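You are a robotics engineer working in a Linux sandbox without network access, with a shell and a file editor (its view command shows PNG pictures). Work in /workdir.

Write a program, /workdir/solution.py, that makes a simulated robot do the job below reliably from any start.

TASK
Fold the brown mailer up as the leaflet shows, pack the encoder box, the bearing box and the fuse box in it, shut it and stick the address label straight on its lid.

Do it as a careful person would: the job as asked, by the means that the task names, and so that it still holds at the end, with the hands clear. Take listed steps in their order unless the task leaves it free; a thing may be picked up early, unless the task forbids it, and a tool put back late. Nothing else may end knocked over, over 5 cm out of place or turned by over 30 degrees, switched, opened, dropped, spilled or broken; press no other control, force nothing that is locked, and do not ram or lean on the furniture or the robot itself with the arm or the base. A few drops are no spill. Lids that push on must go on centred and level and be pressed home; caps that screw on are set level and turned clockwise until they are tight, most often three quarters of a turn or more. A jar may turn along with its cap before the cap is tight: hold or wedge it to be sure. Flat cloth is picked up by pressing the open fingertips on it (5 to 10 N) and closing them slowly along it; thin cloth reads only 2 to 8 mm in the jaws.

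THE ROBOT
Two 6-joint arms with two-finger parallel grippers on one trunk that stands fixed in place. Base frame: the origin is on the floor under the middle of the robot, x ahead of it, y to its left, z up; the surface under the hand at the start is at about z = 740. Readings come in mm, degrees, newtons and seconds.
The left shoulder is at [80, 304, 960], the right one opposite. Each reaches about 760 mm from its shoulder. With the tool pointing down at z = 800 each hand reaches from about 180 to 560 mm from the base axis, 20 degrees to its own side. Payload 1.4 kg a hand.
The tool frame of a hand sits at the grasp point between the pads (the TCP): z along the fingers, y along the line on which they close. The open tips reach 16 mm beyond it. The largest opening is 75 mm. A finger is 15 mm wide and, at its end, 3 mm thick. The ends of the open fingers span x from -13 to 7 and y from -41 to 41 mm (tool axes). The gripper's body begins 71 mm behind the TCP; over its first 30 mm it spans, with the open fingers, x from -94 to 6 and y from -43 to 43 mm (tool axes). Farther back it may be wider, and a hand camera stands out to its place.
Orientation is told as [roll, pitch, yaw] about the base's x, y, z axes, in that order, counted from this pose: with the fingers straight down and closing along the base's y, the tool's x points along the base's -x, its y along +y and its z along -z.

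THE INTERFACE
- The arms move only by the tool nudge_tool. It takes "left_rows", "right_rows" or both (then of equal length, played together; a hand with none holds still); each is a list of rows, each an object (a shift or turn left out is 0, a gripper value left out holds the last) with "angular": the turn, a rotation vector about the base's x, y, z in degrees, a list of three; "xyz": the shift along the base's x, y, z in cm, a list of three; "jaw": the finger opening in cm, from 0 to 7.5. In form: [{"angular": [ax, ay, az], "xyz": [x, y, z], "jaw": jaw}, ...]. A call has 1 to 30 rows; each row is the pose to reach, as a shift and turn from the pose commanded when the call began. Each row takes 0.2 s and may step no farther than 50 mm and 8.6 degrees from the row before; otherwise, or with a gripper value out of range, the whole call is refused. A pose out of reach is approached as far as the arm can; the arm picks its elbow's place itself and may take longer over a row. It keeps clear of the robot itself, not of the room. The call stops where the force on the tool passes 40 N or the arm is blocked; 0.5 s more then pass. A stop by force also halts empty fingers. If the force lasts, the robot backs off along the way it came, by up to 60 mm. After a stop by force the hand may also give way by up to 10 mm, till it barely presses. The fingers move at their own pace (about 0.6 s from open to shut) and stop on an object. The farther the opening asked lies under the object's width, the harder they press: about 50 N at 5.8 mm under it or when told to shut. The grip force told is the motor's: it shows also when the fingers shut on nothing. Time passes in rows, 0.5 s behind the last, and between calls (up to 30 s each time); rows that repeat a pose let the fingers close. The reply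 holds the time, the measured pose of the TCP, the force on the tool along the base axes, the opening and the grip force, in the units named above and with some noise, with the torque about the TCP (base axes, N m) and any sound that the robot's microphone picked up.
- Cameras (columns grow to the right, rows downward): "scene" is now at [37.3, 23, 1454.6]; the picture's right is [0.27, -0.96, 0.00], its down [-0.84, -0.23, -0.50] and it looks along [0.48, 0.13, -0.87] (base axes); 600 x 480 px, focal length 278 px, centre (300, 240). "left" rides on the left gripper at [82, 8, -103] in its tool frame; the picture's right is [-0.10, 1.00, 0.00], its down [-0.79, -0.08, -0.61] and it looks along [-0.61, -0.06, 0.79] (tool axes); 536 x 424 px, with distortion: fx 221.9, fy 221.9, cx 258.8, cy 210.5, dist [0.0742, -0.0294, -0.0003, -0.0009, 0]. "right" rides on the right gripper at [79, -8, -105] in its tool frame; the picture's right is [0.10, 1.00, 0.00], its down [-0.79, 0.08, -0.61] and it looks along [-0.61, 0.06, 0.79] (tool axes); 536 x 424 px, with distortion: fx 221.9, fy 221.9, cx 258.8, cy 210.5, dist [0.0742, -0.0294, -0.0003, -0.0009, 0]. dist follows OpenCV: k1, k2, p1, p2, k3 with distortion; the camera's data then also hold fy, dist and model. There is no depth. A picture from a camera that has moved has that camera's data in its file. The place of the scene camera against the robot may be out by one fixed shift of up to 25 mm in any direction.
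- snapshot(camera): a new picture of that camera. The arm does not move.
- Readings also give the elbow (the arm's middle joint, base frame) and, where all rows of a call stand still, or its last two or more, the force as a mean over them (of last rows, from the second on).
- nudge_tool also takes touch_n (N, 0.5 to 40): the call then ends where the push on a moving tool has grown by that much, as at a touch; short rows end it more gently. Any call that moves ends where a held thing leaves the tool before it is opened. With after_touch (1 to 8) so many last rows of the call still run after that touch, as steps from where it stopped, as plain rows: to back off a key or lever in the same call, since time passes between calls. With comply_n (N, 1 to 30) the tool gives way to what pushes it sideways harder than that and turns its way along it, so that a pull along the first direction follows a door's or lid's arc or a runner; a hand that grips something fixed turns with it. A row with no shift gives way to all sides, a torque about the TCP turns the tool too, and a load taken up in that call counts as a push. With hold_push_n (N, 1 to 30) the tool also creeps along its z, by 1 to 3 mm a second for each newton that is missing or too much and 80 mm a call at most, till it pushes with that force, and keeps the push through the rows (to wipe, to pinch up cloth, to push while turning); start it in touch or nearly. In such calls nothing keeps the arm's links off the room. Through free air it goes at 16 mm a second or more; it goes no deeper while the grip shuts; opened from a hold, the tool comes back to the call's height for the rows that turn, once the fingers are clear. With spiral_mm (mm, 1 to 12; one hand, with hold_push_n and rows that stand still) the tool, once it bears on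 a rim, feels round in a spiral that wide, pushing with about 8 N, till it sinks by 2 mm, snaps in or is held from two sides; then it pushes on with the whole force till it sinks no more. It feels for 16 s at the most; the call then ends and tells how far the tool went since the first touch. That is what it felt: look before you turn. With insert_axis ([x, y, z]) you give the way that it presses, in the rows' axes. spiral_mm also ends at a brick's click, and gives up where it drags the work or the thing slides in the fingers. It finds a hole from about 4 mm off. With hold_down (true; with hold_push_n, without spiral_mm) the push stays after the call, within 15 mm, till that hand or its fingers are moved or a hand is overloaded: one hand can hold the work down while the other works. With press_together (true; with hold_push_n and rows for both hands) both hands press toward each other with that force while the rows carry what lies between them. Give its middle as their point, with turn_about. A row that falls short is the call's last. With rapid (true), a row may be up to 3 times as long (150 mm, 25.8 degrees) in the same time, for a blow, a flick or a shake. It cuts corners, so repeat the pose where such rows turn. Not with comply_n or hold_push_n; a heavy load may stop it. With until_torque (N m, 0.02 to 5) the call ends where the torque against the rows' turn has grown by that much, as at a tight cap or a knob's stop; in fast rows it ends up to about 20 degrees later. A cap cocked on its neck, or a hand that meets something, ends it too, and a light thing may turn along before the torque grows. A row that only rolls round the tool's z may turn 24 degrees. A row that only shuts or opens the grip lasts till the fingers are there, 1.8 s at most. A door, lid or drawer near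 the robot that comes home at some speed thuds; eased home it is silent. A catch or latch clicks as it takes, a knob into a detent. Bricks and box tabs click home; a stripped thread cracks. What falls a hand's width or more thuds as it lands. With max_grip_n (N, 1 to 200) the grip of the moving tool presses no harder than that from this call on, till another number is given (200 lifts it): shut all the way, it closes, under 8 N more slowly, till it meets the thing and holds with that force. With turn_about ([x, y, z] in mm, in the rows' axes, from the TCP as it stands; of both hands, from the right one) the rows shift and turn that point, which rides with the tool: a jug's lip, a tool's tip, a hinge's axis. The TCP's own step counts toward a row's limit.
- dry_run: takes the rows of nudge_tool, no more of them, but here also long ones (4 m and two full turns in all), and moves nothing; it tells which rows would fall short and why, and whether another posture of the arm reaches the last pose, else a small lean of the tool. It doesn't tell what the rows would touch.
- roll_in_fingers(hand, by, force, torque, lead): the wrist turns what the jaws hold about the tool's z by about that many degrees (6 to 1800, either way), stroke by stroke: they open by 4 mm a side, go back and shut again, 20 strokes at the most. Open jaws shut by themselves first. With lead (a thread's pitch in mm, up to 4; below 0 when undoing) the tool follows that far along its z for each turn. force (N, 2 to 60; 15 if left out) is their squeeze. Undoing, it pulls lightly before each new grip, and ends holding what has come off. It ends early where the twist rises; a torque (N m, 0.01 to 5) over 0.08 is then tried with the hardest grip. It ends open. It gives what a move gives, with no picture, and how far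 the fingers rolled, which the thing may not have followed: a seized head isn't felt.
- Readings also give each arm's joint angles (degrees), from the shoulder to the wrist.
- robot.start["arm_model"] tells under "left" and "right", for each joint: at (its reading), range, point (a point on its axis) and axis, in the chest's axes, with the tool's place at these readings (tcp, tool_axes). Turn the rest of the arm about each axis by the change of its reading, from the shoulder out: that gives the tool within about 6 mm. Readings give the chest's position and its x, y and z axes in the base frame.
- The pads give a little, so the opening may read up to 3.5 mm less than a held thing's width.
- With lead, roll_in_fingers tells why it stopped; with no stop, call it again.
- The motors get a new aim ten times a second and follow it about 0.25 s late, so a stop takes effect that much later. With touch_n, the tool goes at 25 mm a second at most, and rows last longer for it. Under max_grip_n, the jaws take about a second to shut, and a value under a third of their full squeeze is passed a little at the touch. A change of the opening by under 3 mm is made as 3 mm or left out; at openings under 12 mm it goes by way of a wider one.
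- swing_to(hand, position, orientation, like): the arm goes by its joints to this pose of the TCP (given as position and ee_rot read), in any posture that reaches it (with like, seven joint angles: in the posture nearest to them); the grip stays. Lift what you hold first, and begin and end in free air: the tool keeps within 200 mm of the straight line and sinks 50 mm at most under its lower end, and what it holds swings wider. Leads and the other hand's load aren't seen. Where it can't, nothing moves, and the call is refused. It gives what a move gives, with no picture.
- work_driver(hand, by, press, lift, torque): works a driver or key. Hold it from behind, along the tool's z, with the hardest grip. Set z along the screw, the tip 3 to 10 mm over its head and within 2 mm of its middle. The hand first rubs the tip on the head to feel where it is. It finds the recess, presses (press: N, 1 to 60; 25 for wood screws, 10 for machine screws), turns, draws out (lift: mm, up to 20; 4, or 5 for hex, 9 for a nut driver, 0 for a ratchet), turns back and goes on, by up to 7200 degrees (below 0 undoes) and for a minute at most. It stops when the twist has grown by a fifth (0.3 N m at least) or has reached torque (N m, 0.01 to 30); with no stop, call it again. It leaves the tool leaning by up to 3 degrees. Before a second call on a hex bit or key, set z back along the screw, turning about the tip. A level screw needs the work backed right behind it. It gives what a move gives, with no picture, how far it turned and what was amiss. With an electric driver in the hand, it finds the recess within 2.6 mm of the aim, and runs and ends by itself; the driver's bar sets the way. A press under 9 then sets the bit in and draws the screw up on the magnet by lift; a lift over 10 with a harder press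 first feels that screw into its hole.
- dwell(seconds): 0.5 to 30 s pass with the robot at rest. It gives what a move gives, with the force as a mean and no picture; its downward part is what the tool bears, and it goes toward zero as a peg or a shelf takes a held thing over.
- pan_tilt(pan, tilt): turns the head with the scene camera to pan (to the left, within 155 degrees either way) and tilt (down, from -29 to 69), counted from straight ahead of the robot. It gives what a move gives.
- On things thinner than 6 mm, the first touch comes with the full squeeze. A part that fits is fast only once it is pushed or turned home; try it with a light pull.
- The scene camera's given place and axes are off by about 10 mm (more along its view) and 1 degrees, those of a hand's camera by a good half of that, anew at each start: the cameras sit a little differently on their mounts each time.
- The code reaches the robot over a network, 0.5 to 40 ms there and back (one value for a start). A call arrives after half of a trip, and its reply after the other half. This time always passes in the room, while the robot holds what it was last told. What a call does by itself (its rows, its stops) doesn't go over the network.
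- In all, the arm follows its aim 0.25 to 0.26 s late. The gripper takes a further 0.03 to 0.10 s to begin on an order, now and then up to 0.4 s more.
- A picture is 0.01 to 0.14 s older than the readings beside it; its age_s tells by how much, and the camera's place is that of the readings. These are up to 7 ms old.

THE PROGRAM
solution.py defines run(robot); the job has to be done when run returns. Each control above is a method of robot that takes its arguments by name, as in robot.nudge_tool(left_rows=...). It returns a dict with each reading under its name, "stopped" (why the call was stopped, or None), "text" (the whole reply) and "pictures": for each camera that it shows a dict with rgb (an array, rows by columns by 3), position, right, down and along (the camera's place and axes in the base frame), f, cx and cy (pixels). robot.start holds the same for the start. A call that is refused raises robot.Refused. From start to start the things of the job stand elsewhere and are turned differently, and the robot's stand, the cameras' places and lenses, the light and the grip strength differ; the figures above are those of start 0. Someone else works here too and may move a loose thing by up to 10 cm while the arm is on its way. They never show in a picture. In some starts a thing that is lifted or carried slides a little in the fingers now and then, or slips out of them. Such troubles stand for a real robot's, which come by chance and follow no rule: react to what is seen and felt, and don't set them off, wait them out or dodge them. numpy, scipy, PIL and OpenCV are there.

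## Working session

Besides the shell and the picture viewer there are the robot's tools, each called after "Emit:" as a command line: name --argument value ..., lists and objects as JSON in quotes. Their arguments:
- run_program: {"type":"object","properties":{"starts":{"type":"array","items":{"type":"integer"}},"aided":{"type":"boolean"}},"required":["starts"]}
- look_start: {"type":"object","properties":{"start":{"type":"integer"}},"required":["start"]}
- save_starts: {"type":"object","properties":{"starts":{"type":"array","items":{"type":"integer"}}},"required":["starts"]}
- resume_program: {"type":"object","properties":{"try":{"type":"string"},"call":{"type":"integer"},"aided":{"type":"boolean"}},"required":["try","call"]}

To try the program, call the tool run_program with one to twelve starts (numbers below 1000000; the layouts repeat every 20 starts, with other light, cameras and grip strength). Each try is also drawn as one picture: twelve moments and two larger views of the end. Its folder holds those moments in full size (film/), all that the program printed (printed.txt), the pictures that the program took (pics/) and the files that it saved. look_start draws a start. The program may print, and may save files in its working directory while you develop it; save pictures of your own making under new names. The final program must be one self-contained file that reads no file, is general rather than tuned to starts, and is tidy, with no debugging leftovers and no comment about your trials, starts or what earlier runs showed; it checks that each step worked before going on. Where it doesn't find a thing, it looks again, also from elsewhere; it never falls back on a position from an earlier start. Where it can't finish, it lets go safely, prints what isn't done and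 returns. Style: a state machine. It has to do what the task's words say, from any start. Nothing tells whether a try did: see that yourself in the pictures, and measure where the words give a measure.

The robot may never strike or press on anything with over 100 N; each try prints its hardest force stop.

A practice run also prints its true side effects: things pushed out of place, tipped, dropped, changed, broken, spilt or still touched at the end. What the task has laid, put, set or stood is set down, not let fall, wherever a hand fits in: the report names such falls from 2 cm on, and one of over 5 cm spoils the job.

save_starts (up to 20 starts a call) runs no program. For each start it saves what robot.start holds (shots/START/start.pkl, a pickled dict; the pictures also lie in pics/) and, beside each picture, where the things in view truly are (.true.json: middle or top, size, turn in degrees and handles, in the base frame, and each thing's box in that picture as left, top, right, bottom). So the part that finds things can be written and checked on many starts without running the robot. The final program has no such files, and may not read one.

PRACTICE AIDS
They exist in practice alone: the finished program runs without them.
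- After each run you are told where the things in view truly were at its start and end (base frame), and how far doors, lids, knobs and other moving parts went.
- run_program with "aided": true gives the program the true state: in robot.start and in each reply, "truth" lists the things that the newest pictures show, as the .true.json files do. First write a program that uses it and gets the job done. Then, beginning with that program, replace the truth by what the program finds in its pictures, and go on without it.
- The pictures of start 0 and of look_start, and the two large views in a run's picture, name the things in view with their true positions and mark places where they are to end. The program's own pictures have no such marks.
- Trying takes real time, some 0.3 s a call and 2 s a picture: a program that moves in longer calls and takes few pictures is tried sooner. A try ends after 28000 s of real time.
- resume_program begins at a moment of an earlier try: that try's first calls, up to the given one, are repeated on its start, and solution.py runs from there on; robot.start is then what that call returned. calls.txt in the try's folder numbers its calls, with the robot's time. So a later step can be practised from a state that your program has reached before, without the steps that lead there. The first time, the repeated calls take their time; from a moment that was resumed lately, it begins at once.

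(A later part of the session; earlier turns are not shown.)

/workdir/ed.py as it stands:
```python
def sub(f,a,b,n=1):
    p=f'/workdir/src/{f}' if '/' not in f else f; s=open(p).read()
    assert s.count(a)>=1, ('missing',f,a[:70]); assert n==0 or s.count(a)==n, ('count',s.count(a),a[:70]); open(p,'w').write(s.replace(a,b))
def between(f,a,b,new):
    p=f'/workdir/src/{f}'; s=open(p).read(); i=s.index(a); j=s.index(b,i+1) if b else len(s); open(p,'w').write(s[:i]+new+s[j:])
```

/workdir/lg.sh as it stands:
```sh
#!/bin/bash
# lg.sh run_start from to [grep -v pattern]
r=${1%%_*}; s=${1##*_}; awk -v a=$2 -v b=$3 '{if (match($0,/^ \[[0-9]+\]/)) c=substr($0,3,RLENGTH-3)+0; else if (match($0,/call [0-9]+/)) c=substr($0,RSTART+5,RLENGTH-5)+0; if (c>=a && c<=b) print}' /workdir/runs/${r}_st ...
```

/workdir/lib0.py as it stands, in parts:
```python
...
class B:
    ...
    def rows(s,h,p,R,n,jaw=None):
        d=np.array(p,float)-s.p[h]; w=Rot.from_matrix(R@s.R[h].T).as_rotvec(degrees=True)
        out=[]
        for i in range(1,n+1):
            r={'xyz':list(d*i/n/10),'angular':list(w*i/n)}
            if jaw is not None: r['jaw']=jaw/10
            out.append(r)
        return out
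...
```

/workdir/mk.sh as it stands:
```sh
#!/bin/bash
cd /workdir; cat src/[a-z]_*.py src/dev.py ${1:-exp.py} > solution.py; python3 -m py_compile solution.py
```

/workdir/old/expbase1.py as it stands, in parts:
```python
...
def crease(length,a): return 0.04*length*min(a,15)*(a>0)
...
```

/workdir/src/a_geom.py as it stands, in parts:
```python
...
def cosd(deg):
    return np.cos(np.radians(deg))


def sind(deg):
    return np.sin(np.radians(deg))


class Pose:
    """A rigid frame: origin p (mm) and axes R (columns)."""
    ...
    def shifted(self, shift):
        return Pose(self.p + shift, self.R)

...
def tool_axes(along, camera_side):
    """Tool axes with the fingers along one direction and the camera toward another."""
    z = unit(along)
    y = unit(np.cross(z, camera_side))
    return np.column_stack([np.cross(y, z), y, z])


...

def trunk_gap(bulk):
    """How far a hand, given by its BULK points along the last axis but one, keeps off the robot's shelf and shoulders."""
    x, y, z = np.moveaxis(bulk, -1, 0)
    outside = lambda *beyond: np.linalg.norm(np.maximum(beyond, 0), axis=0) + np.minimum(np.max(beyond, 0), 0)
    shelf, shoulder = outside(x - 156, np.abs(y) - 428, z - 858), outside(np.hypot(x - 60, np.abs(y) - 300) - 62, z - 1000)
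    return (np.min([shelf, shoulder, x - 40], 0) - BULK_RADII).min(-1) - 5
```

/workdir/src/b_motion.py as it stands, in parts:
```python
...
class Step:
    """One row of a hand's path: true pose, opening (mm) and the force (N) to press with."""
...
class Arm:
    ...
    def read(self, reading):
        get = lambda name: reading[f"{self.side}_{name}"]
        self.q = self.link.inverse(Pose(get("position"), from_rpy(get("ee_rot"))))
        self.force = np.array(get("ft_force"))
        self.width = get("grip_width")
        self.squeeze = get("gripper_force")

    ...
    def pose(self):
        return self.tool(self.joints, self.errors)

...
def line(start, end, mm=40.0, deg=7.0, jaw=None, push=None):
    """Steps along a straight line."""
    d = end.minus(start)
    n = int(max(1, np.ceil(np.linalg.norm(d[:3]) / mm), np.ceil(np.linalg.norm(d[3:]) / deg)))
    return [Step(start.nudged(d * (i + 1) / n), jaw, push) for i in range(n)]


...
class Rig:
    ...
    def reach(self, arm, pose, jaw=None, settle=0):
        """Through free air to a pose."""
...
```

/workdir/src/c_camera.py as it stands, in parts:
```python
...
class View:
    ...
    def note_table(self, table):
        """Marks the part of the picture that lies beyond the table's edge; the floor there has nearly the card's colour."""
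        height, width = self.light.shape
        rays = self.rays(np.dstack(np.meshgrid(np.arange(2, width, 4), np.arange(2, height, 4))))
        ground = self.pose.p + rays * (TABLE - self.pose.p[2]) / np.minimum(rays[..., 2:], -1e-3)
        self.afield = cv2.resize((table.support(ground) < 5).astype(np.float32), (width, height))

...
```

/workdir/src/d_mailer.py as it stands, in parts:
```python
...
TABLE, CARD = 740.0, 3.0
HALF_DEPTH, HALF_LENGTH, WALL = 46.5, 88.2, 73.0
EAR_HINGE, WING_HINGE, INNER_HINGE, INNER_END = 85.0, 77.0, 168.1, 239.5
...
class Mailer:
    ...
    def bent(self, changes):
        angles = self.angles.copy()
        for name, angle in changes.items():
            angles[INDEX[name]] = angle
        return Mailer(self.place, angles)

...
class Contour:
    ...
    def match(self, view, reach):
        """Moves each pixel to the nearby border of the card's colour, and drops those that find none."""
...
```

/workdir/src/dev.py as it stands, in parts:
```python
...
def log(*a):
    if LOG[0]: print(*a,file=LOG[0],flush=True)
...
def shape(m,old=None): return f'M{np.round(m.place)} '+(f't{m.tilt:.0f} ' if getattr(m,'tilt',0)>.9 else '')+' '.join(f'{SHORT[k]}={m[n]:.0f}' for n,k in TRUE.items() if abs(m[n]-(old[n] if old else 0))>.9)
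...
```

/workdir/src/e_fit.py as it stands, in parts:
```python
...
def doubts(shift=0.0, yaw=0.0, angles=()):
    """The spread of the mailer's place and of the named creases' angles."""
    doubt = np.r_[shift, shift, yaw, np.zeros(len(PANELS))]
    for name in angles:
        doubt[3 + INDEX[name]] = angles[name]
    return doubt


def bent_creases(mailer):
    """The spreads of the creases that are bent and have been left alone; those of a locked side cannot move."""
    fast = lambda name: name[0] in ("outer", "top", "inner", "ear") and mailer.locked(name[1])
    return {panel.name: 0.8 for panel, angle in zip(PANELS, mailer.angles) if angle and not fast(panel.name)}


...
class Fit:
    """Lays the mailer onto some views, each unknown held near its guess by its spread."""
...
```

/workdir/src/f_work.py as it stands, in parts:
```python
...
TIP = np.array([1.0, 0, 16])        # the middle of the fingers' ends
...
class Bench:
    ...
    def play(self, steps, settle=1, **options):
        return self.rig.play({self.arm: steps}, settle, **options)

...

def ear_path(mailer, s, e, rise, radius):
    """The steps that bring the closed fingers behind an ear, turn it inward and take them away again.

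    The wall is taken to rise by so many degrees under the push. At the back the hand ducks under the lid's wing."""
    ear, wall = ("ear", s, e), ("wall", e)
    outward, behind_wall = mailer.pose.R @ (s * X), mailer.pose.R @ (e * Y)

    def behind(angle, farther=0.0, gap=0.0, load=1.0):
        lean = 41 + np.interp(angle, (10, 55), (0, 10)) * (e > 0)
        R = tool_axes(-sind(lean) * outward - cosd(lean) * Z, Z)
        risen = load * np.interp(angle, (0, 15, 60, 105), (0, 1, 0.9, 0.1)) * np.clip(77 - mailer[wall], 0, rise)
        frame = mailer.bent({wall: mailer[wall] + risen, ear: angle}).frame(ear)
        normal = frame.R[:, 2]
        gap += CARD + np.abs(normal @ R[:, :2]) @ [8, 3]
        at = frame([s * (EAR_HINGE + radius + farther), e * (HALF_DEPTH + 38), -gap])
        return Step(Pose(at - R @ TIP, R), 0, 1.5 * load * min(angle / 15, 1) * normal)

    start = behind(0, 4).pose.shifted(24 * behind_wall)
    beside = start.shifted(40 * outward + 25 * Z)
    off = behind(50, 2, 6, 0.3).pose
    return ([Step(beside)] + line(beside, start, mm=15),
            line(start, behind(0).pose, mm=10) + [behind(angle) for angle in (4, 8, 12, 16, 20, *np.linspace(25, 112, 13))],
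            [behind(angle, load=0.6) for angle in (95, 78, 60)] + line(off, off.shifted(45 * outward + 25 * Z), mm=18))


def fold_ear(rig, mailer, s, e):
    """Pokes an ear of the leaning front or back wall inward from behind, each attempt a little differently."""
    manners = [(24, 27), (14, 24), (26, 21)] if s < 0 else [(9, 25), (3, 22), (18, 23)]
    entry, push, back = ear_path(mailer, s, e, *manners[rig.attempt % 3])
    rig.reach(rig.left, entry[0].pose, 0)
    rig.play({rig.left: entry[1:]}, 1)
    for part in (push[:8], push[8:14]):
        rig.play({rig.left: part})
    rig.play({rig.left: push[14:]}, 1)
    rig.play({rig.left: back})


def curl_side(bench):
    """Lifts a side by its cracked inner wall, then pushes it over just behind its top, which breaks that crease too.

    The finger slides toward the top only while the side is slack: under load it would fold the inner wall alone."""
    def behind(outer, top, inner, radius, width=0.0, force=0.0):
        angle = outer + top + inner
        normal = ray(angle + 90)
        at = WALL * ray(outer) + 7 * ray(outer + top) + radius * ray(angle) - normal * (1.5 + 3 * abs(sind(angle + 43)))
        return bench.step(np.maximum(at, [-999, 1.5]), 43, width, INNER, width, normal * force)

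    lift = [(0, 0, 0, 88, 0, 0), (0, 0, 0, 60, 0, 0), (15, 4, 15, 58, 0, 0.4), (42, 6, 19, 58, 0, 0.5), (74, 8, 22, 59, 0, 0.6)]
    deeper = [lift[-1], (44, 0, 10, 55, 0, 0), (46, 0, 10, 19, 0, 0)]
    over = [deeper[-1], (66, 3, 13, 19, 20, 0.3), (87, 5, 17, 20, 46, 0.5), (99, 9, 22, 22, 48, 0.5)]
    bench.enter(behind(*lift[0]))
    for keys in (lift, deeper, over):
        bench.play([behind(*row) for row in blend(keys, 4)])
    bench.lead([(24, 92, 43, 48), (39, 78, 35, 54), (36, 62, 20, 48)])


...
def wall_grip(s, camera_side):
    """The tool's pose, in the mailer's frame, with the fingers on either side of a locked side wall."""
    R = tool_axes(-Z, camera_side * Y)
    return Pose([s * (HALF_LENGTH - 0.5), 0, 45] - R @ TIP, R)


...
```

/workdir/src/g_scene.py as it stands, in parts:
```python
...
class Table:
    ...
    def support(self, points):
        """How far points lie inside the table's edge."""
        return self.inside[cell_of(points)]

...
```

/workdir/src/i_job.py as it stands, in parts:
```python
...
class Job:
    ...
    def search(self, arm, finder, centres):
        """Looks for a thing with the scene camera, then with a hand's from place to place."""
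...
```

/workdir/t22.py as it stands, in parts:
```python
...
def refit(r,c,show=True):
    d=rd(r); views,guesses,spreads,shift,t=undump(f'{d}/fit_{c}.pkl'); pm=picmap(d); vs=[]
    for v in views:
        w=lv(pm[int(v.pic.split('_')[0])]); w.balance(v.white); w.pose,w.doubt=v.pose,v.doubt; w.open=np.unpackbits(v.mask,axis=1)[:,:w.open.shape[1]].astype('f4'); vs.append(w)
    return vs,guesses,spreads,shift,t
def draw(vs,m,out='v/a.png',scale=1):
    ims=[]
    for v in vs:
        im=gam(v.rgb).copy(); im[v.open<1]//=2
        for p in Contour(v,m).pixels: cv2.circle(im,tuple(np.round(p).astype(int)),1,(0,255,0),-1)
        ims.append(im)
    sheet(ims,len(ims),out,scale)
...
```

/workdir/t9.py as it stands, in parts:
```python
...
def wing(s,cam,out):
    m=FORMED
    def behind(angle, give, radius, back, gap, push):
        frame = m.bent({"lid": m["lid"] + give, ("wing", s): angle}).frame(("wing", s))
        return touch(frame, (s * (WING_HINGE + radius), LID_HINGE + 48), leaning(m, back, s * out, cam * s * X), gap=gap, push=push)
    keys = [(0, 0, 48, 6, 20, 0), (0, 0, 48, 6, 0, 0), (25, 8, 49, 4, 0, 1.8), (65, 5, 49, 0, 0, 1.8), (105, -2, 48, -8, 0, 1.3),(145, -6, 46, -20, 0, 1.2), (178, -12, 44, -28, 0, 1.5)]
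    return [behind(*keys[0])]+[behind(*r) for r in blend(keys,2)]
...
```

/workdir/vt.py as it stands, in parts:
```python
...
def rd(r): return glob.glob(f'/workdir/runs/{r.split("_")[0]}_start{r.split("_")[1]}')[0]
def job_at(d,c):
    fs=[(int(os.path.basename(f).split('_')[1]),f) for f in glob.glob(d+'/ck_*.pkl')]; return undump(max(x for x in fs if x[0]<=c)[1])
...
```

```bash
cd /workdir && cat > st.py <<'E'
import re,sys,glob,numpy as np
for f in sorted(glob.glob(f'runs/{sys.argv[1]}_start*/log.txt')):
    L=open(f).read(); rows=[]
    for m in re.finditer(r'\[(\d+)\] SEE (\d)v (\d+)/(\d+) d\[([^\]]*)\](.*)',L):
        d=np.array(m[5].split(),float); rows.append((int(m[1]),int(m[2]),int(m[3])/int(m[4]),np.hypot(*d[:2]),abs(d[2]),m[6]))
    r=[x for x in rows if x[1]==3]
    if not r: continue
    a=np.array([x[2:5] for x in r])
    print(f.split('/')[1],len(r),'ratio min/med %.2f %.2f'%(a[:,0].min(),np.median(a[:,0])),'d med/max %.1f %.1f'%(np.median(a[:,1]),a[:,1].max()),'glanceF',L.count('GLANCE False'),'/',L.count('GLANCE'),'big',[(x[0],round(x[3])) for x in r if x[3]>7][:8])
E
python3 st.py 156; python3 st.py 158; cat src/e_fit.py | head -95; sed -n '/^class Contour/,$p' src/d_mailer.py
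```

```text
156_start0 29 ratio min/med 0.80 0.96 d med/max 4.3 5.4 glanceF 0 / 14 big []
156_start1 23 ratio min/med 0.78 0.95 d med/max 5.8 6.6 glanceF 0 / 10 big []
156_start2 19 ratio min/med 0.54 0.75 d med/max 3.1 4.0 glanceF 0 / 10 big []
156_start3 35 ratio min/med 0.88 0.95 d med/max 2.7 3.8 glanceF 0 / 16 big []
156_start4 35 ratio min/med 0.87 0.95 d med/max 3.8 4.7 glanceF 0 / 17 big []
156_start5 29 ratio min/med 0.88 0.96 d med/max 2.7 3.6 glanceF 0 / 14 big []
156_start6 12 ratio min/med 0.87 0.91 d med/max 5.5 7.0 glanceF 0 / 6 big []
156_start7 30 ratio min/med 0.57 0.95 d med/max 2.1 3.6 glanceF 0 / 14 big []
158_start10 3 ratio min/med 0.91 0.91 d med/max 1.7 1.9 glanceF 0 / 1 big []
158_start11 3 ratio min/med 0.90 0.91 d med/max 5.8 6.9 glanceF 0 / 0 big []
158_start12 2 ratio min/med 0.85 0.91 d med/max 7.2 7.7 glanceF 0 / 1 big [(98, 8)]
158_start13 14 ratio min/med 0.83 0.93 d med/max 14.9 15.2 glanceF 0 / 9 big [(88, 14), (98, 14), (171, 15), (193, 15), (209, 15), (225, 15), (238, 15), (274, 15)]
158_start14 3 ratio min/med 0.79 0.85 d med/max 8.8 9.9 glanceF 0 / 1 big [(87, 10), (98, 9), (171, 8)]
158_start15 14 ratio min/med 0.79 0.81 d med/max 0.8 1.1 glanceF 4 / 5 big []
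158_start16 33 ratio min/med 0.81 0.97 d med/max 8.6 10.1 glanceF 0 / 20 big [(108, 9), (120, 8), (132, 9), (143, 8), (223, 9), (246, 8), (262, 8), (278, 10)]
158_start17 13 ratio min/med 0.72 0.85 d med/max 14.6 17.2 glanceF 4 / 6 big [(144, 17), (158, 16), (232, 14), (237, 15), (254, 14), (263, 14), (272, 15), (284, 14)]
158_start18 19 ratio min/med 0.91 0.95 d med/max 1.7 2.8 glanceF 0 / 11 big []
158_start19 35 ratio min/med 0.90 0.97 d med/max 2.2 3.0 glanceF 0 / 17 big []
158_start8 4 ratio min/med 0.92 0.95 d med/max 10.0 10.7 glanceF 0 / 0 big [(103, 11), (141, 10), (153, 10), (163, 9)]
158_start9 56 ratio min/med 0.79 0.93 d med/max 6.6 8.0 glanceF 0 / 16 big [(235, 7), (307, 7), (333, 7), (394, 7), (423, 7), (439, 8), (471, 8), (484, 8)]


# ------------------------------------------------- fitting it to the pictures

PIXEL_NOISE = 2.0       # of one border point, allowing for the errors that its neighbours share


def doubts(shift=0.0, yaw=0.0, angles=()):
    """The spread of the mailer's place and of the named creases' angles."""
    doubt = np.r_[shift, shift, yaw, np.zeros(len(PANELS))]
    for name in angles:
        doubt[3 + INDEX[name]] = angles[name]
    return doubt


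def bent_creases(mailer):
    """The spreads of the creases that are bent and have been left alone; those of a locked side cannot move."""
    fast = lambda name: name[0] in ("outer", "top", "inner", "ear") and mailer.locked(name[1])
    return {panel.name: 0.8 for panel, angle in zip(PANELS, mailer.angles) if angle and not fast(panel.name)}


def slopes(function, x, step=0.05):
    value = function(x)
    return value, np.column_stack([(function(x + step * way) - value) / step for way in np.eye(len(x))])


def robust_step(misses, J, x, spread, scale):
    """The change of x that best removes the misses, outliers aside, and the information it rests on."""
    change = np.zeros(len(x))
    for _ in range(6):
        weight = 1 / (1 + ((misses + J @ change) / scale) ** 2)
        information = J.T @ (J * weight[:, None])
        change = -np.linalg.solve(information + np.diag(spread ** -2.0), J.T @ (misses * weight) + x / spread ** 2)
    return change, information


class Fit:
    """Lays the mailer onto some views, each unknown held near its guess by its spread."""

    def __init__(self, views, guess, doubt):
        self.given, self.guess, self.free = views, guess, np.nonzero(doubt)[0]
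        self.spread = np.concatenate([doubt[self.free]] + [view.doubt for view in views])
        self.x, self.votes = np.zeros(len(self.spread)), [view.card() for view in views]
        self.search()
        for reach in (9, 6, 4, 3):
            self.refine(reach)
        self.mailer, self.views = self.state(self.x)
        self.merit = self.score(self.x)

    def state(self, x):
        change = np.zeros(3 + len(PANELS))
        change[self.free] = x[:len(self.free)]
        nudges = x[len(self.free):].reshape(-1, 6)
        return self.guess.changed(change), [v.at(v.pose.nudged(six)) for v, six in zip(self.given, nudges)]

    def score(self, x):
        """How much card the silhouettes hold, less a charge for straying from the guess."""
        mailer, views = self.state(x)
        held = sum(vote[mailer.silhouette(view)].sum() for vote, view in zip(self.votes, views))
        return held - 5 * ((x / self.spread) ** 2).sum()

    def search(self):
        """Tries the doubtful unknowns one by one for the best score."""
        best = self.score(self.x)
        for share in (0.8, 0.4, 0.2, 0.1):
            for i in np.nonzero(self.spread * share > 0.7)[0]:
                tries = [self.x + np.eye(len(self.x))[i] * self.spread[i] * share * k for k in (-3, -2, -1, 1, 2, 3)]
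                scores = [self.score(x) for x in tries]
                if max(scores) > best:
                    best, self.x = max(scores), tries[int(np.argmax(scores))]

    def refine(self, reach):
        mailer, views = self.state(self.x)
        expected = [Contour(view, mailer) for view in views]
        self.expected = sum(len(c.index) for c in expected) + 1
        self.contours = [c.match(view, reach) for c, view in zip(expected, views)]

        def misses(x):
            mailer, views = self.state(x)
            return np.concatenate([c.misses(v, mailer) * c.weight for c, v in zip(self.contours, views)]) / PIXEL_NOISE

        value, J = slopes(misses, self.x)
        change, self.information = robust_step(value, J, self.x, self.spread, reach / 4 / PIXEL_NOISE)
        self.x = self.x + change
        leeway = np.maximum(np.concatenate([c.scale for c in self.contours]), 1)
        self.agreeing = int((np.abs(value + J @ change) * PIXEL_NOISE < leeway).sum())


# --------------------------------------------------------------- calibration

FINGER_CORNERS = np.array([[5.1, -39.6, 16], [5.1, 39.6, 16]])      # the open fingers' points as their camera sees them


def find_fingertip(view, near):
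    """The pixel of a dark finger's point near an expected pixel, or NaN."""
class Contour:
    """The points at which a view should see the card against something else."""

    def __init__(self, view, mailer):
        axes = mailer.axes[RIM_PANEL]
        eye = np.einsum("nij,ni->nj", axes, view.pose.p - mailer.origins[RIM_PANEL]) - RIM
        face = -np.sign(eye[:, 2] * (eye * RIM_OUT).sum(1))
        points = RIM + Z * face[:, None] * CARD / 2
        world = mailer.locate(points, RIM_PANEL)
        pixels = view.project(world)
        tangent = view.project(mailer.locate(points + np.cross(Z, RIM_OUT), RIM_PANEL)) - pixels
        normal = unit(np.c_[-tangent[:, 1], tangent[:, 0]] + 1e-9)
        inward = view.project(mailer.locate(points - 0.2 * RIM_OUT - Z * face[:, None] * 0.2, RIM_PANEL)) - pixels
        normal *= -np.sign((normal * inward).sum(1, keepdims=True))
        shade, tint, afield = (sample(image, pixels + 4 * normal, 0) for image in (view.shade, view.tint, view.afield))
        free = (sample(view.open, pixels, 0) == 1) & (shade > 0.3) & (afield * tint < 0.5)
        keep = np.nonzero(view.sees(world, pixels) & free & (np.linalg.norm(tangent, axis=1) > 0.12))[0]
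        for gap in (2.0, 5.0):
            if len(keep):
                keep = keep[~mailer.covers(view.pose.p, view.rays(pixels[keep] + gap * normal[keep]))]
        self.index, self.points, self.owners = keep, points[keep], RIM_PANEL[keep]
        self.pixels, self.normal = pixels[keep], normal[keep]
        self.scale = np.linalg.norm(tangent[keep], axis=1)          # pixels to the millimetre
        self.weight = np.minimum(self.scale, 1) ** 0.5

    def select(self, chosen):
        for name, values in list(vars(self).items()):
            setattr(self, name, values[chosen])
        return self

    def match(self, view, reach):
        """Moves each pixel to the nearby border of the card's colour, and drops those that find none."""
        offsets = np.arange(-reach - 2, reach + 2.01, 0.5)
        strips = self.pixels[:, None] + self.normal[:, None] * offsets[:, None]
        brown, tint, shade, free = (sample(image, strips, 0) for image in (view.brown, view.tint, view.shade, view.open))
        step = brown[:, :-6] - brown[:, 6:]
        strength = np.clip(tint[:, :-8], 0, 1) - np.clip(tint[:, 8:], 0, 1)
        strength[(np.minimum(free[:, 8:], free[:, :-8]) < 1) | (shade[:, 8:] < 0.3)] = 0
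        best = (strength * (1 - 0.3 * (offsets[4:-4] / (reach + 1)) ** 2)).argmax(1)
        step = np.where(np.abs(np.arange(step.shape[1]) - 1 - best[:, None]) <= 4, step, 0)
        weight = np.maximum(step - 0.7 * step.max(1, keepdims=True), 0) + 1e-9
        self.pixels = self.pixels + self.normal * ((weight * offsets[3:-3]).sum(1) / weight.sum(1))[:, None]
        return self.select(strength[np.arange(len(best)), best] > 0.4)

    def misses(self, view, mailer):
        return ((view.project(mailer.locate(self.points, self.owners)) - self.pixels) * self.normal).sum(1)
```

```bash
cd /workdir && cat t22.py | head -30; python3 t22.py 158_15 262
```

```text
from vt import *
def refit(r,c,show=True):
    d=rd(r); views,guesses,spreads,shift,t=undump(f'{d}/fit_{c}.pkl'); pm=picmap(d); vs=[]
    for v in views:
        w=lv(pm[int(v.pic.split('_')[0])]); w.balance(v.white); w.pose,w.doubt=v.pose,v.doubt; w.open=np.unpackbits(v.mask,axis=1)[:,:w.open.shape[1]].astype('f4'); vs.append(w)
    return vs,guesses,spreads,shift,t
def draw(vs,m,out='v/a.png',scale=1):
    ims=[]
    for v in vs:
        im=gam(v.rgb).copy(); im[v.open<1]//=2
        for p in Contour(v,m).pixels: cv2.circle(im,tuple(np.round(p).astype(int)),1,(0,255,0),-1)
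        ims.append(im)
    sheet(ims,len(ims),out,scale)
if __name__=='__main__':
    vs,g,sp,sh,t=refit(sys.argv[1],int(sys.argv[2]))
    for w in (1,12):
        for x in g:
            f=Fit(vs,x,doubts(min(sh*w,45),min(sh*w/2.5,15),{p.name:.8 for p,a in zip(PANELS,x.angles) if a}|sp)); print(w,f.agreeing,f.expected,round(f.merit),shape(f.mailer))
    print('true',shape(t)); draw(f.views,f.mailer,scale=.9)
1 702 871 18554 M[321.  45.  -6.] T=19
12 702 871 18554 M[321.  45.  -6.] T=19
true M[322.  44.  -6.] T=19
```

View /workdir/v/a.png

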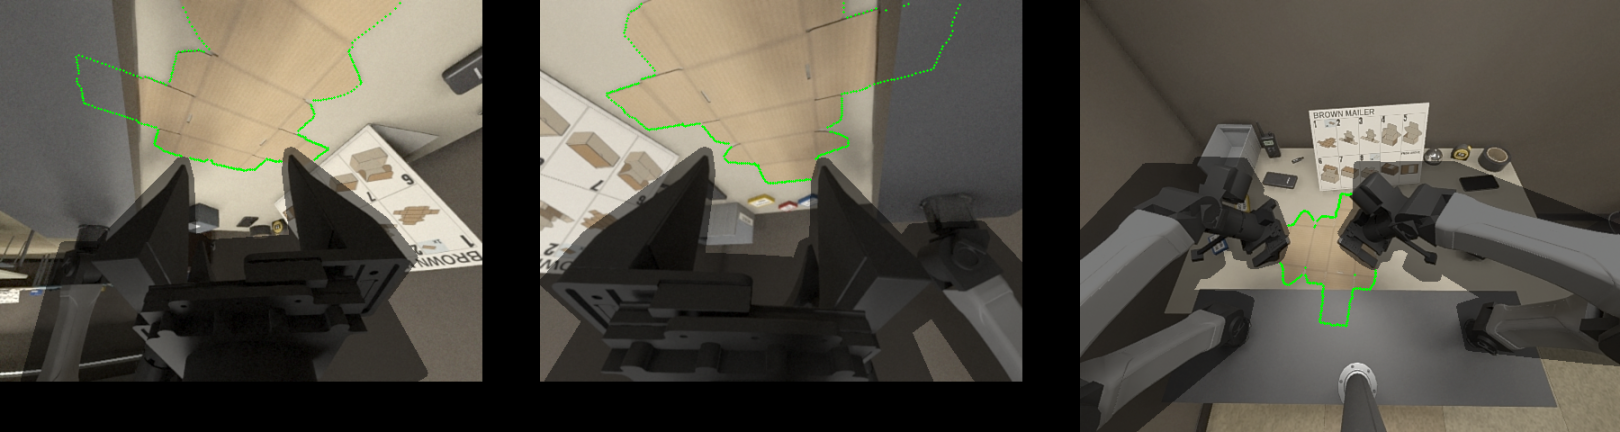

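```bash
cd /workdir && sed -n '/^class View/,$p' src/c_camera.py
```

```text
class View:
    """A picture with its lens and the pose of its camera. Colours are told against the table's, once that is given."""

    def __init__(self, picture, white=np.ones(3)):
        self.rgb = np.asarray(picture["rgb"])
        u, _, v = np.linalg.svd(np.column_stack([picture["right"], picture["down"], picture["along"]]))
        self.pose = Pose(picture["position"], u @ v)
        self.f = np.array([picture["f"], picture.get("fy", picture["f"])], float)
        self.c = np.array([picture["cx"], picture["cy"]], float)
        self.dist = np.array(picture.get("dist", np.zeros(5)), float)
        self.open = np.ones(self.rgb.shape[:2], np.float32)
        self.afield = np.zeros_like(self.open)                      # where the background is not the table
        self.doubt = np.array([1.2] * 3 + [0.2] * 3)                # of the camera's pose: mm and degrees
        self.balance(white)

    def balance(self, white):
        self.soft = (cv2.GaussianBlur(self.rgb.astype(np.float32), (0, 0), 0.8) + 1) / white.astype(np.float32)
        self.light = self.soft.mean(-1)
        self.tint = np.log(self.soft[..., 0] / self.soft[..., 2]) / CARD_WARMTH       # 0 on the table, 1 on the card
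        self.brown = self.soft[..., 0] - self.soft[..., 2]
        self.shade = self.light / np.percentile(self.light[::4, ::4], 85)

    def table_colour(self, centre, reach):
        """The colour of the table, from a patch around a point that shows both it and the card."""
        patch = centre + np.mgrid[-1:1:60j, -1:1:60j, 0:1].reshape(3, -1).T * [*reach, 0]
        pixels = self.project(patch)
        pixels = pixels[self.sees(patch, pixels) & (sample(self.open, pixels, 0) == 1)]
        colours = sample(cv2.GaussianBlur(self.rgb.astype(np.float32), (0, 0), 1.2) + 1, pixels)
        colours = colours[colours.sum(1) > 0.6 * np.percentile(colours.sum(1), 80)]
        warmth, levels = np.log(colours[:, 0] / colours[:, 2]), np.arange(-0.3, 0.8, 0.01)
        share = lambda level, width: (np.abs(warmth - level[:, None]) < width).mean(1)
        level = levels[(share(levels, 0.025) * share(levels + CARD_WARMTH, 0.06)).argmax()]
        colour = np.median(colours[np.abs(warmth - level) < 0.05], 0)
        return colour / colour.mean()

    def hide(self, cloud, margin):
        """Marks the part of the picture that a convex thing covers."""
        ahead = (cloud - self.pose.p) @ self.pose.R[:, 2] > 5
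        if ahead.sum() >= 3:
            hull = cv2.convexHull(np.clip(self.project(cloud[ahead]), -3000, 3000).astype(np.int32))
            cv2.fillConvexPoly(self.open, hull, 0)
            cv2.polylines(self.open, [hull], True, 0, 2 * margin)

    def note_table(self, table):
        """Marks the part of the picture that lies beyond the table's edge; the floor there has nearly the card's colour."""
        height, width = self.light.shape
        rays = self.rays(np.dstack(np.meshgrid(np.arange(2, width, 4), np.arange(2, height, 4))))
        ground = self.pose.p + rays * (TABLE - self.pose.p[2]) / np.minimum(rays[..., 2:], -1e-3)
        self.afield = cv2.resize((table.support(ground) < 5).astype(np.float32), (width, height))

    def card(self):
        """At half size: 1 where the picture shows card, -1 where it shows something else, 0 where it cannot tell."""
        vote = np.clip(3 * self.tint - 1.5 + self.afield * (3 * self.tint - 3.5), -1, 1)
        vote *= np.clip(self.shade * 6 - 0.8 - 2.2 * self.afield * (vote > 0), 0, 1) * self.open * (self.tint < 3.2)
        return vote[::2, ::2]

    def at(self, pose):
        other = copy.copy(self)
        other.pose = pose
        return other

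    def project(self, points):
        local = (np.asarray(points, float) - self.pose.p) @ self.pose.R
        depth = np.maximum(local[..., 2], 1.0)
        x, y = local[..., 0] / depth, local[..., 1] / depth
        r2 = np.minimum(x * x + y * y, 2.6)
        k1, k2, p1, p2, k3 = self.dist
        gain = 1 + r2 * (k1 + r2 * (k2 + r2 * k3))
        return np.stack([x * gain + 2 * p1 * x * y + p2 * (r2 + 2 * x * x),
                         y * gain + p1 * (r2 + 2 * y * y) + 2 * p2 * x * y], -1) * self.f + self.c

    def rays(self, pixels):
        pixels = np.asarray(pixels, float)
        lens = np.array([[self.f[0], 0, self.c[0]], [0, self.f[1], self.c[1]], [0, 0, 1]])
        flat = cv2.undistortPointsIter(pixels.reshape(-1, 1, 2), lens, self.dist, None, None, (3, 30, 1e-6))
        flat = flat.reshape(pixels.shape)
        return np.concatenate([flat, np.ones_like(flat[..., :1])], -1) @ self.pose.R.T

    def on_level(self, pixels, z):
        rays = self.rays(pixels)
        return self.pose.p + rays * (z - self.pose.p[2]) / rays[..., 2:]

    def inside(self, pixels, border=3):
        height, width = self.light.shape
        return ((pixels >= border) & (pixels < [width - border, height - border])).all(-1)

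    def sees(self, points, pixels):
        local = (points - self.pose.p) @ self.pose.R
        return self.inside(pixels) & (local[..., 2] > 0.55 * np.linalg.norm(local, axis=-1))


def sample(image, pixels, outside=np.nan):
    pixels = np.asarray(pixels, np.float32)
    if not pixels.size:
        return np.zeros(pixels.shape[:-1] + image.shape[2:])
    grid = pixels if pixels.ndim == 3 else pixels[None]
    values = cv2.remap(image, grid[..., 0], grid[..., 1], cv2.INTER_LINEAR, borderValue=(outside,) * 4)
    return values if pixels.ndim == 3 else values[0]
```

```bash
cd /workdir && W=150 ./lg.sh 158_18 395 470 'take_wall\|leave_wall\|resync' | head -50
```

```text
 [395] crack: l[204,-19,-1] e[2,-1,-2] w70.4 F[-1,3,18] M[415 65 89] Ri=2 |l f-:Rt-1 f-:Ri-1 f+:Ri-2
 [396] crack: l[201,-18,15] e[1,0,-1] w67.8 F[-4,4,21] M[415 65 89] Ri=27 |l f-:Rt-1 f-:Ri-1 f-:Rfe1 f+:Ri-2
 [397] crack: l[202,-18,16] e[3,0,0] w66.9 M[415 65 89] Rt=3 Ri=26 |l f-:Rt-1 f-:Ri-1 f-:Rfe1 f+:Ri-2
 [398] crack: l[215,-18,56] e[3,0,1] w71.0 M[415 65 89] Rt=-0 Ri=8
 [400] reach<watch: l[144,118,248] e[1,0,2] w71.0 M[415 65 89] F=46
 [404] SEE 3v 695/708 d[-0.1 1.9 -0.3] Ri=8/8 Rfe=52/50 Rbe=45/26!
== fold7 roll the right side in call 404 t=756 real=1729 M[415 65 89] F=46 B=55 T=16 Lo=89 Lt=87 Li=92 Lfe=88 Lbe=88 Ri=8 Rfe=50 Rbe=26
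 [408] GLANCE True d[-0.3 1.5 -0.1]
 [414] enter: l[261,7,0] e[3,-2,0] 
 [415] curl_side: l[97,5,132] e[-4,1,-1] M[414 62 89] Lt=89
 [416] curl_side: l[162,4,69] e[1,0,0] M[414 62 89] Ro=10 Rt=10
 [417] curl_side: l[84,5,77] e[1,1,-2] w49.0 
 [418] lead: l[74,4,61] e[0,0,0] w55.0 
 [419] lead: l[76,6,53] e[-2,2,1] w48.0 
 [420] lead: l[78,6,41] e[1,2,1] w45.1 
 [421] lead: l[74,6,26] e[0,2,1] w48.0 
 [422] lead: l[73,4,10] e[0,0,0] w48.0 
 [423] seat_tab: l[86,7,17] e[1,3,-1] w16.0 
 [424] seat_tab: l[88,6,0] e[-1,2,-5] w8.0 M[414 62 89] Ro=4 Rfe=47 |l f-:floor-0 f+:Ro-1 f+:Rfe-1
 [425] seat_tab: l[84,6,16] e[-1,2,-1] w16.0 M[414 62 89] Ro=10 Rfe=45
 [426] seat_tab: l[86,6,0] e[-2,2,-4] w10.2 M[414 62 89] Ro=8 |l f-:floor0 f+:floor1 f+:Ro-0 f+:Rfe1
 [427] seat_tab: l[84,7,17] e[0,2,-1] w16.0 M[414 63 89] Ro=9
 [428] seat_tab: l[88,6,0] e[0,2,-5] w8.0 M[414 63 89] Ro=5 |l f-:floor-0 f+:Ro-0 f+:Rfe1
 [429] seat_tab: l[82,6,17] e[-1,2,0] w16.0 M[414 63 89] Ro=9
 [430] seat_tab: l[86,6,0] e[-1,2,-4] w8.3 M[414 63 89] Ro=6 |l f-:floor0 f+:floor1 f+:Ro-0 f+:Rfe2
 [431] seat_tab: l[83,4,16] e[-1,0,-1] w16.3 M[414 63 89] Ro=9
 [432] seat_tab: l[88,5,0] e[0,1,-5] w6.7 M[414 63 89] Ro=4 |l f-:floor-0 f+:floor2 f+:Ro-1 f+:Rfe0
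 [433] seat_tab: l[84,6,17] e[1,2,-1] w15.4 M[414 63 89] Ro=9
 [434] seat_tab: l[86,7,0] e[-1,2,-5] w9.0 M[414 63 89] Ro=6 |l f-:floor-0 f+:floor1 f+:Ro-1 f+:Rfe1
 [435] seat_tab: l[84,6,17] e[1,2,-1] w16.0 M[414 63 89] Ro=9
 [436] seat_tab: l[76,4,100] e[0,0,2] w30.1 
 [442] SEE 3v 765/837 d[1.2 2 0.2] Lt=86/89 Li=94/90 Rt=1/11! Rfe=52/45! Rbe=45/25!
!! TROUBLE fold7 failed to roll the right side in
 [447] SEE 3v 728/781 d[0.7 1.1 0.1] Lt=86/89 Li=94/90 Rt=1/11! Rfe=52/45! Rbe=45/25!
== fold7 roll the right side in call 447 t=833 real=1863 M[414 63 89] F=46 B=55 T=16 Lo=89 Lt=89 Li=90 Lfe=88 Lbe=88 Ro=9 Rt=11 Ri=9 Rfe=45 Rbe=25
 [450] GLANCE True d[0.1 0.9 0.3]
 [455] reach<enter: l[259,12,26] e[0,6,-4] M[414 60 89] 
 [456] enter: l[259,7,-1] e[0,2,-1] 
 [457] curl_side: l[99,5,133] e[-2,0,-1] 
 [458] curl_side: l[162,5,70] e[1,0,1] M[414 60 89] Ro=10
 [459] curl_side: l[83,4,77] e[1,-1,-2] w49.0 
 [460] lead: l[74,5,62] e[0,0,1] w54.1 
 [461] lead: l[78,7,53] e[0,2,1] w48.0 
 [462] lead: l[77,7,41] e[0,2,1] w45.1 
 [463] lead: l[74,7,25] e[0,2,1] w48.0 
 [464] lead: l[73,2,10] e[1,-3,0] w48.0 
 [465] seat_tab: l[85,6,17] e[0,1,0] w16.0 
 [466] seat_tab: l[89,7,0] e[1,2,-4] w8.0 M[414 60 89] Ro=7 |l f-:floor-0 f-:Ro2 f+:Ro-0 f+:Rfe2
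 [467] seat_tab: l[87,7,16] e[2,2,-1] w16.0 M[414 60 89] Ro=9
 [468] seat_tab: l[88,7,0] e[0,1,-5] w9.9 M[414 60 89] Ro=2 |l f-:floor-0 f+:Ro-1 f+:Rfe1
```

```bash
cd /workdir && cat > ears.py <<'E'
import re,sys,glob
for f in sorted(glob.glob(f'runs/{sys.argv[1]}_start*/log.txt')):
    st={}; cur=[]
    for ln in open(f):
        for k,v in re.findall(r'(?<![/\w])(F|B|[LR][fb]e)=(-?\d+)(?![/\d])',ln): st[k]=int(v)
        if ln.startswith('=='): st={k:int(v) for k,v in re.findall(r' (F|B|[LR][fb]e)=(-?\d+)',ln)}
        m=re.match(r' \[(\d+)\] fold_ear: l\[(-?\d+),(-?\d+),(-?\d+)\] e(\S+)',ln)
        if m:
            u,v,z=map(int,m.groups()[1:4]); k=('L' if u<0 else 'R')+('f' if v<0 else 'b')+'e'; w='F' if v<0 else 'B'
            cur.append(f"({abs(u)},{abs(v)},{z}){st.get(w,0)}/{st.get(k,0)}"+('W' if 'w' in ln.split('|')[-1] else ''))
            if abs(u)>150: print(f.split('/')[1][9:],m[1],k,' '.join(cur[:-1]),'->',st.get(k,0)); cur=[]
        if 'SEE' in ln and re.search(r'[LR][fb]e=\S+!',ln): print('     see',ln.split(']')[0],*re.findall(r'[LR][fb]e=\S+!',ln))
E
python3 ears.py 158 | grep -v 'fe (.*-> [45]' | head -60; python3 ears.py 158 | grep 'fe (' | awk '{print $3,$NF}' | tr '\n' ';'
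```

```text
13 255 Lbe (114,94,22)57/0 (110,53,35)79/23 (106,41,40)79/53 (80,42,42)54/108 -> 54
16 314 Lbe (113,94,25)55/0 (111,50,31)76/24 (108,42,37)76/45 (92,56,39)76/59 -> 32
16 348 Lbe (112,98,24)54/32 (110,57,32)60/36 (104,44,36)68/57 (92,57,38)76/53 -> 34
16 373 Lbe (110,91,27)62/34 (108,51,32)63/42 (101,38,35)67/64 (86,44,37)56/98 -> 49
16 462 Rfe (114,99,23)46/0 (112,74,33)52/23 (107,63,42)55/39 (95,66,39)55/52 -> 24
16 468 Rbe (116,99,24)47/0 (112,73,36)47/23 (108,64,41)47/33 (88,74,37)58/36W -> 17
     see  [486 Rbe=3/17!
     see  [494 Rbe=3/17!
16 516 Rbe (112,97,25)59/17 (110,60,33)59/31 (106,57,36)59/42 (87,50,34)59/98 -> 48
     see  [530 Rbe=54/48!
18 293 Lbe (117,98,23)55/0 (111,49,30)76/24 (108,41,35)76/44 (83,47,39)54/104 -> 53
18 390 Rbe (119,102,21)47/0 (116,74,33)52/20 (110,65,39)55/33 (94,68,35)55/52 -> 26
     see  [404 Rbe=45/26!
     see  [442 Rfe=52/45! Rbe=45/25!
     see  [447 Rfe=52/45! Rbe=45/25!
     see  [484 Rfe=51/45! Rbe=45/26!
     see  [489 Rfe=51/45! Rbe=45/26!
     see  [529 Rfe=50/45! Rbe=45/26!
     see  [534 Rfe=50/45! Rbe=45/26!
     see  [574 Rfe=49/45! Rbe=45/26!
     see  [582 Rbe=45/26!
19 340 Lbe (114,96,24)56/0 (110,51,34)75/25 (106,41,38)75/49 (81,43,41)53/106 -> 53
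19 441 Rbe (121,101,23)47/0 (115,75,33)50/22 (110,65,39)53/35 (92,57,37)53/86 -> 42
     see  [455 Rbe=47/42!
9 501 Lbe (114,98,21)53/0 (112,52,32)75/22 (107,42,37)75/46 (91,56,38)75/70 -> 36
9 534 Lbe (109,97,23)52/36 (107,55,31)55/44 (103,42,36)63/62 (82,47,36)54/103 -> 51
9 619 Rbe (115,99,23)48/0 (112,71,35)51/28 (107,61,39)51/43 (84,54,41)52/100 -> 50
Lfe 55;Lfe 54;Rfe 24;Rfe 47;Lfe 53;Rfe 50;Lfe 54;Rfe 48;Lfe 53;Rfe 47;
```

```bash
cd /workdir && for x in "18 386 390" "16 458 468" "16 310 313" "9 615 618" "19 336 339"; do set -- $x; W=120 ./lg.sh 158_$1 $2 $3 | grep fold_ear | sed 's/M\[[^]]*\]//; s/fold_ear: //'; echo; done
```

```text
 [386] l[119,102,21] e[0,2,-1] 
 [387] l[116,74,33] e[0,3,2]  B=52 Rbe=20 |l f-:Rbe-2 f+:Rbe1
 [388] l[110,65,39] e[1,6,0]  B=55 Rbe=33 |l f-:Rbe-2 f+:Rbe0
 [389] l[94,68,35] e[5,10,-8]  t1 Lfe=90 Lbe=91 Rbe=52 |l f-:Rbe-2 f+:Rbe-0
 [390] l[167,67,60] e[2,-5,0]  Lo=90 Lfe=89 Lbe=89 Rbe=26

 [458] l[114,-99,23] e[-2,2,2] 
 [459] l[112,-74,33] e[0,-2,3]  t1 F=52 Rfe=23 |l f-:Rfe1 f+:Rfe-3
 [460] l[107,-63,42] e[1,-4,3]  t1 F=55 Rfe=39 |l f-:Rfe-1 f+:Rfe-3
 [461] l[95,-66,39] e[12,-9,-5]  t2 Rfe=52 |l f-:Rfe-2 f+:Rfe-3
 [462] l[161,-73,63] e[1,-4,3]  Lo=89 Lfe=89 Lbe=89 Rfe=24
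 [464] l[116,99,24] e[-1,2,2] |l f-:Rbe2
 [465] l[112,73,36] e[-1,3,6]  Lo=90 Rbe=23 |l f-:Rbe-4 f+:Rbe-2
 [466] l[108,64,41] e[1,7,1]  Rbe=33 |l f-:Rbe-4 f+:Rbe-4
 [467] l[88,74,37] e[3,16,-6]  t1 B=58 Lt=91 Li=89 Rbe=36 |l f-:B-2 f-:Rbe-4 f+:B-1 f+:Rbe-1 body:
 [468] l[161,70,61] e[2,-8,1]  Lfe=89 Lbe=89 Rbe=17

 [310] l[-113,94,25] e[3,-4,-1] 
 [311] l[-111,50,31] e[2,-3,-5]  B=76 Lbe=24 |l f+:Lbe-3
 [312] l[-108,42,37] e[-2,4,-4]  Lbe=45 |l f-:Lbe1 f+:Lbe0
 [313] l[-92,56,39] e[-11,12,-6]  Lbe=59 |l f-:B1 f-:Lbe1 f+:B1 f+:Lbe1

 [615] l[115,99,23] e[-2,3,1] |l f-:Rbe2
 [616] l[112,71,35] e[-2,4,5]  B=51 Rbe=28 |l f-:Rbe-3 f+:Rbe1
 [617] l[107,61,39] e[0,5,0]  Rbe=43 |l f-:Rbe-2 f+:Rbe-1
 [618] l[84,54,41] e[0,2,-2]  B=52 Rbe=100 |l f-:Rbe-0 f+:Rbe-1

 [336] l[-114,96,24] e[2,-1,-2] 
 [337] l[-110,51,34] e[3,-1,-2]  B=75 Lbe=25 |l f-:Lbe2 f+:Lbe-3
 [338] l[-106,41,38] e[-1,3,-2]  Lbe=49 |l f-:Lbe1 f+:Lbe-1
 [339] l[-81,43,41] e[0,0,-4]  B=53 Lbe=106 |l f-:Lbe-0 f+:Lbe-0
```

```bash
cd /workdir && python3 - <<'E'
from ed import *
s=open('src/f_work.py').read()
a=s.index("def ear_path("); b=s.index("def curl_side(")
new='''def ear_path(mailer, s, e, rise, radius):
    """The steps that bring the closed fingers behind an ear, turn it inward and take them away again.

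    The wall rises by so many degrees under the push. At the back the hand ducks under the lid's wing."""
    ear, wall = ("ear", s, e), ("wall", e)
    outward, behind_wall = mailer.pose.R @ (s * X), mailer.pose.R @ (e * Y)

    def behind(angle, gap=0.0, load=1.0):
        lean = 41 + np.interp(angle, (10, 55), (0, 9)) * (e > 0)
        R = tool_axes(-sind(lean) * outward - cosd(lean) * Z, Z)
        risen = load * rise * np.interp(angle, (0, 15, 65, 112), (0, 1, 1, 0.25))
        frame = mailer.bent({wall: mailer[wall] + risen, ear: angle}).frame(ear)
        normal = frame.R[:, 2]
        gap += CARD + np.abs(normal @ R[:, :2]) @ [8, 3]
        at = frame([s * (EAR_HINGE + radius), e * (HALF_DEPTH + 38), -gap])
        return Step(Pose(at - R @ TIP, R), 0, 2 * load * min(angle / 15, 1) * normal)

    start = behind(0).pose.shifted(24 * behind_wall + 2 * outward)
    beside = start.shifted(40 * outward + 25 * Z)
    off = behind(50, 6, 0.3).pose
    return ([Step(beside)] + line(beside, start, mm=15),
            line(start, behind(0).pose, mm=10) + [behind(angle) for angle in (4, 8, 12, 16, 20, *np.linspace(25, 110, 13))],
            [behind(angle, load=0.5) for angle in (95, 78, 60)] + line(off, off.shifted(45 * outward + 25 * Z), mm=18))


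def fold_ear(rig, mailer, s, e):
    """Pokes an ear of the leaning front or back wall inward from behind, again if the fingers slid in to its crease.

    The wall gives way until it meets the other hand's finger or, later, until its other ear meets the finished side."""
    rise = np.clip((76 if s < 0 else 55) - mailer["wall", e], 3, 24) * (1, 0.5)[rig.attempt % 2]
    for farther in (0, 2, 4):
        entry, push, back = ear_path(mailer, s, e, rise, (30, 30, 27)[rig.attempt % 3] + farther)
        rig.reach(rig.left, entry[0].pose, 0)
        rig.play({rig.left: entry[1:]}, 1)
        for part in (push[:8], push[8:14]):
            rig.play({rig.left: part})
        rig.play({rig.left: push[14:]}, 1)
        lag = np.linalg.norm(rig.left.pose.p - push[-1].pose.p)
        rig.play({rig.left: back})
        if lag < 11:
            break


'''
open('src/f_work.py','w').write(s[:a]+new+s[b:])
sub('f_work.py',"s * (HALF_LENGTH - 0.5), 0, 45]","s * (HALF_LENGTH - 3), 0, 45]")
sub('c_camera.py','''    def note_table(self, table):
        """Marks the part of the picture that lies beyond the table's edge; the floor there has nearly the card's colour."""
''','''    def note_table(self, table):
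        """Hides the robot's shelf and marks what lies beyond the table's edge; the floor has nearly the card's colour."""
''')
sub('c_camera.py','''        self.afield = cv2.resize((table.support(ground) < 5).astype(np.float32), (width, height))
''','''        self.afield = cv2.resize((table.support(ground) < 5).astype(np.float32), (width, height))
        at_shelf = self.pose.p + (ground - self.pose.p) * max(self.pose.p[2] - SHELF[2], 0) / (self.pose.p[2] - TABLE)
        clear = np.minimum(ground[..., 0], at_shelf[..., 0]) > SHELF[0] + 10
        self.open = self.open * cv2.resize(clear.astype(np.float32), (width, height), interpolation=cv2.INTER_NEAREST)
''')
sub('a_geom.py',"outside(x - 156, np.abs(y) - 428, z - 858)","outside(x - SHELF[0], np.abs(y) - SHELF[1], z - SHELF[2])")
sub('a_geom.py',"\n\n\ndef trunk_gap","\nSHELF = 156, 428, 858                                                # how far the plate that bears the arms reaches\n\n\ndef trunk_gap")
E
./mk.sh; cat > t31.py <<'E'
from t22 import *
d=rd(sys.argv[1]); c=int(sys.argv[2]); job=job_at(d,c)[0]
vs,g,sp,sh,t=refit(sys.argv[1],c)
for v in vs: v.note_table(job.rig.table)
f=Fit(vs,g[0],doubts(sh,sh/2.8,bent_creases(g[0])|sp)); print(f.agreeing,f.expected,shape(f.mailer)); draw(f.views,f.mailer,scale=.7)
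E
python3 t31.py 158_15 262
```

```text
674 681 M[322.  45.  -6.] T=19
```

View /workdir/v/a.png

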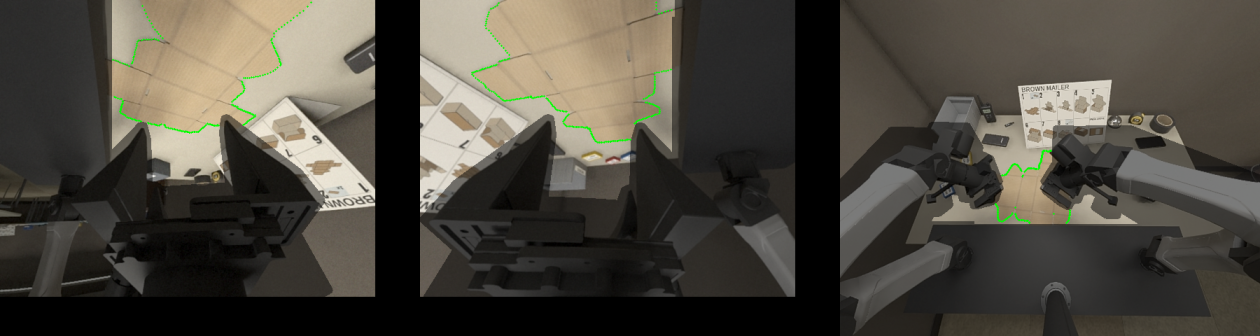

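```bash
cd /workdir && grep 'WAY\|TROUBLE\|^== [cs]\|SEE' runs/158_start9/log.txt | head -44 | grep -v 'SEE 1v' | sed -E 's/array//; s/\.( |\])/\1/g; s/  +/ /g; s/\[ /[/g' | cut -c1-125 | grep -v SEE; grep 'slide: ' runs/158_start9/log.txt | grep -o 'M\[[^]]*\]' | tr -d '.' | tr -s ' ' | awk 'NR%3==0' | head -22 | tr '\n' ' '; echo; grep -n '== fold8' runs/158_start9/log.txt | cut -c1-150
```

```text
== survey call 0 t=0 real=0 M[297 105 -91] 
== calibrate call 3 t=5 real=8 M[297 105 -91] 
== clear call 58 t=84 real=115 M[297 105 -91] 
== centre call 94 t=147 real=185 M[297 105 -91] 
 WAY cost 1423 best goal 858@[320 90 0] ('Drag', 'left', ([0., 0., 0])) [320 90 0]
 WAY cost 1281 best goal 858@[320 90 0] ('Drag', 'left', ([0., 0., 0])) [320 90 0]
 WAY cost 1201 best goal 858@[320 90 0] ('Drag', 'left', ([0., 0., 0])) [320 90 0]
 WAY cost 1173 best goal 858@[320 90 0] ('Drag', 'left', ([0., 0., 0])) [320 90 0]
 WAY cost 1173 best goal 858@[320 90 0] ('Drag', 'left', ([0., 0., 0])) [320 90 0]
 WAY cost 1173 best goal 858@[320 90 0] ('Drag', 'left', ([0., 0., 0])) [320 90 0]
 WAY cost 1173 best goal 858@[320 90 0] ('Drag', 'left', ([0., 0., 0])) [320 90 0]
 WAY cost 1173 best goal 858@[320 90 0] ('Drag', 'left', ([0., 0., 0])) [320 90 0]
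 WAY cost 1173 best goal 858@[320 90 0] ('Drag', 'left', ([0., 0., 0])) [320 90 0]
 WAY cost 1173 best goal 858@[320 90 0] ('Drag', 'left', ([0., 0., 0])) [320 90 0]
 WAY cost 1173 best goal 858@[320 90 0] ('Drag', 'left', ([0., 0., 0])) [320 90 0]
 WAY cost 1173 best goal 858@[320 90 0] ('Drag', 'left', ([0., 0., 0])) [320 90 0]
!! TROUBLE centre the mailer does not come into place
== centre call 225 t=394 real=1171 M[324 89 -2] 
 WAY cost 1173 best goal 858@[320 90 0] ('Drag', 'left', ([0., 0., 0])) [320 90 0]
 WAY cost 1173 best goal 858@[320 90 0] ('Drag', 'left', ([0., 0., 0])) [320 90 0]
 WAY cost 1173 best goal 858@[320 90 0] ('Drag', 'left', ([0., 0., 0])) [320 90 0]
 WAY cost 1173 best goal 858@[320 90 0] ('Drag', 'left', ([0., 0., 0])) [320 90 0]
 WAY cost 1173 best goal 858@[320 90 0] ('Drag', 'left', ([0., 0., 0])) [320 90 0]
 WAY cost 1173 best goal 858@[320 90 0] ('Drag', 'left', ([0., 0., 0])) [320 90 0]
M[323 103 -38] M[323 89 -2] M[324 89 -2] M[327 88 -1] M[420 120 -90] M[423 117 -90] M[418 88 90] M[396 42 -53] 
360:== fold8 set the walls upright call 672 t=1292 real=2636 M[420.  87.  90.] F=48 B=51 T=14 Lo=88 Lt=88 Li=91 Lfe=88 Lbe=88 Ro=88 Rt=88 Ri=92 Rfe=88
382:== fold8 set the walls upright call 714 t=1369 real=2761 M[388.  71.   0.] F=78 B=78 Lid=5 T=14 Lo=90 Lt=87 Li=92 Lfe=89 Lbe=89 Ro=88 Rt=87 Ri=92 
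```

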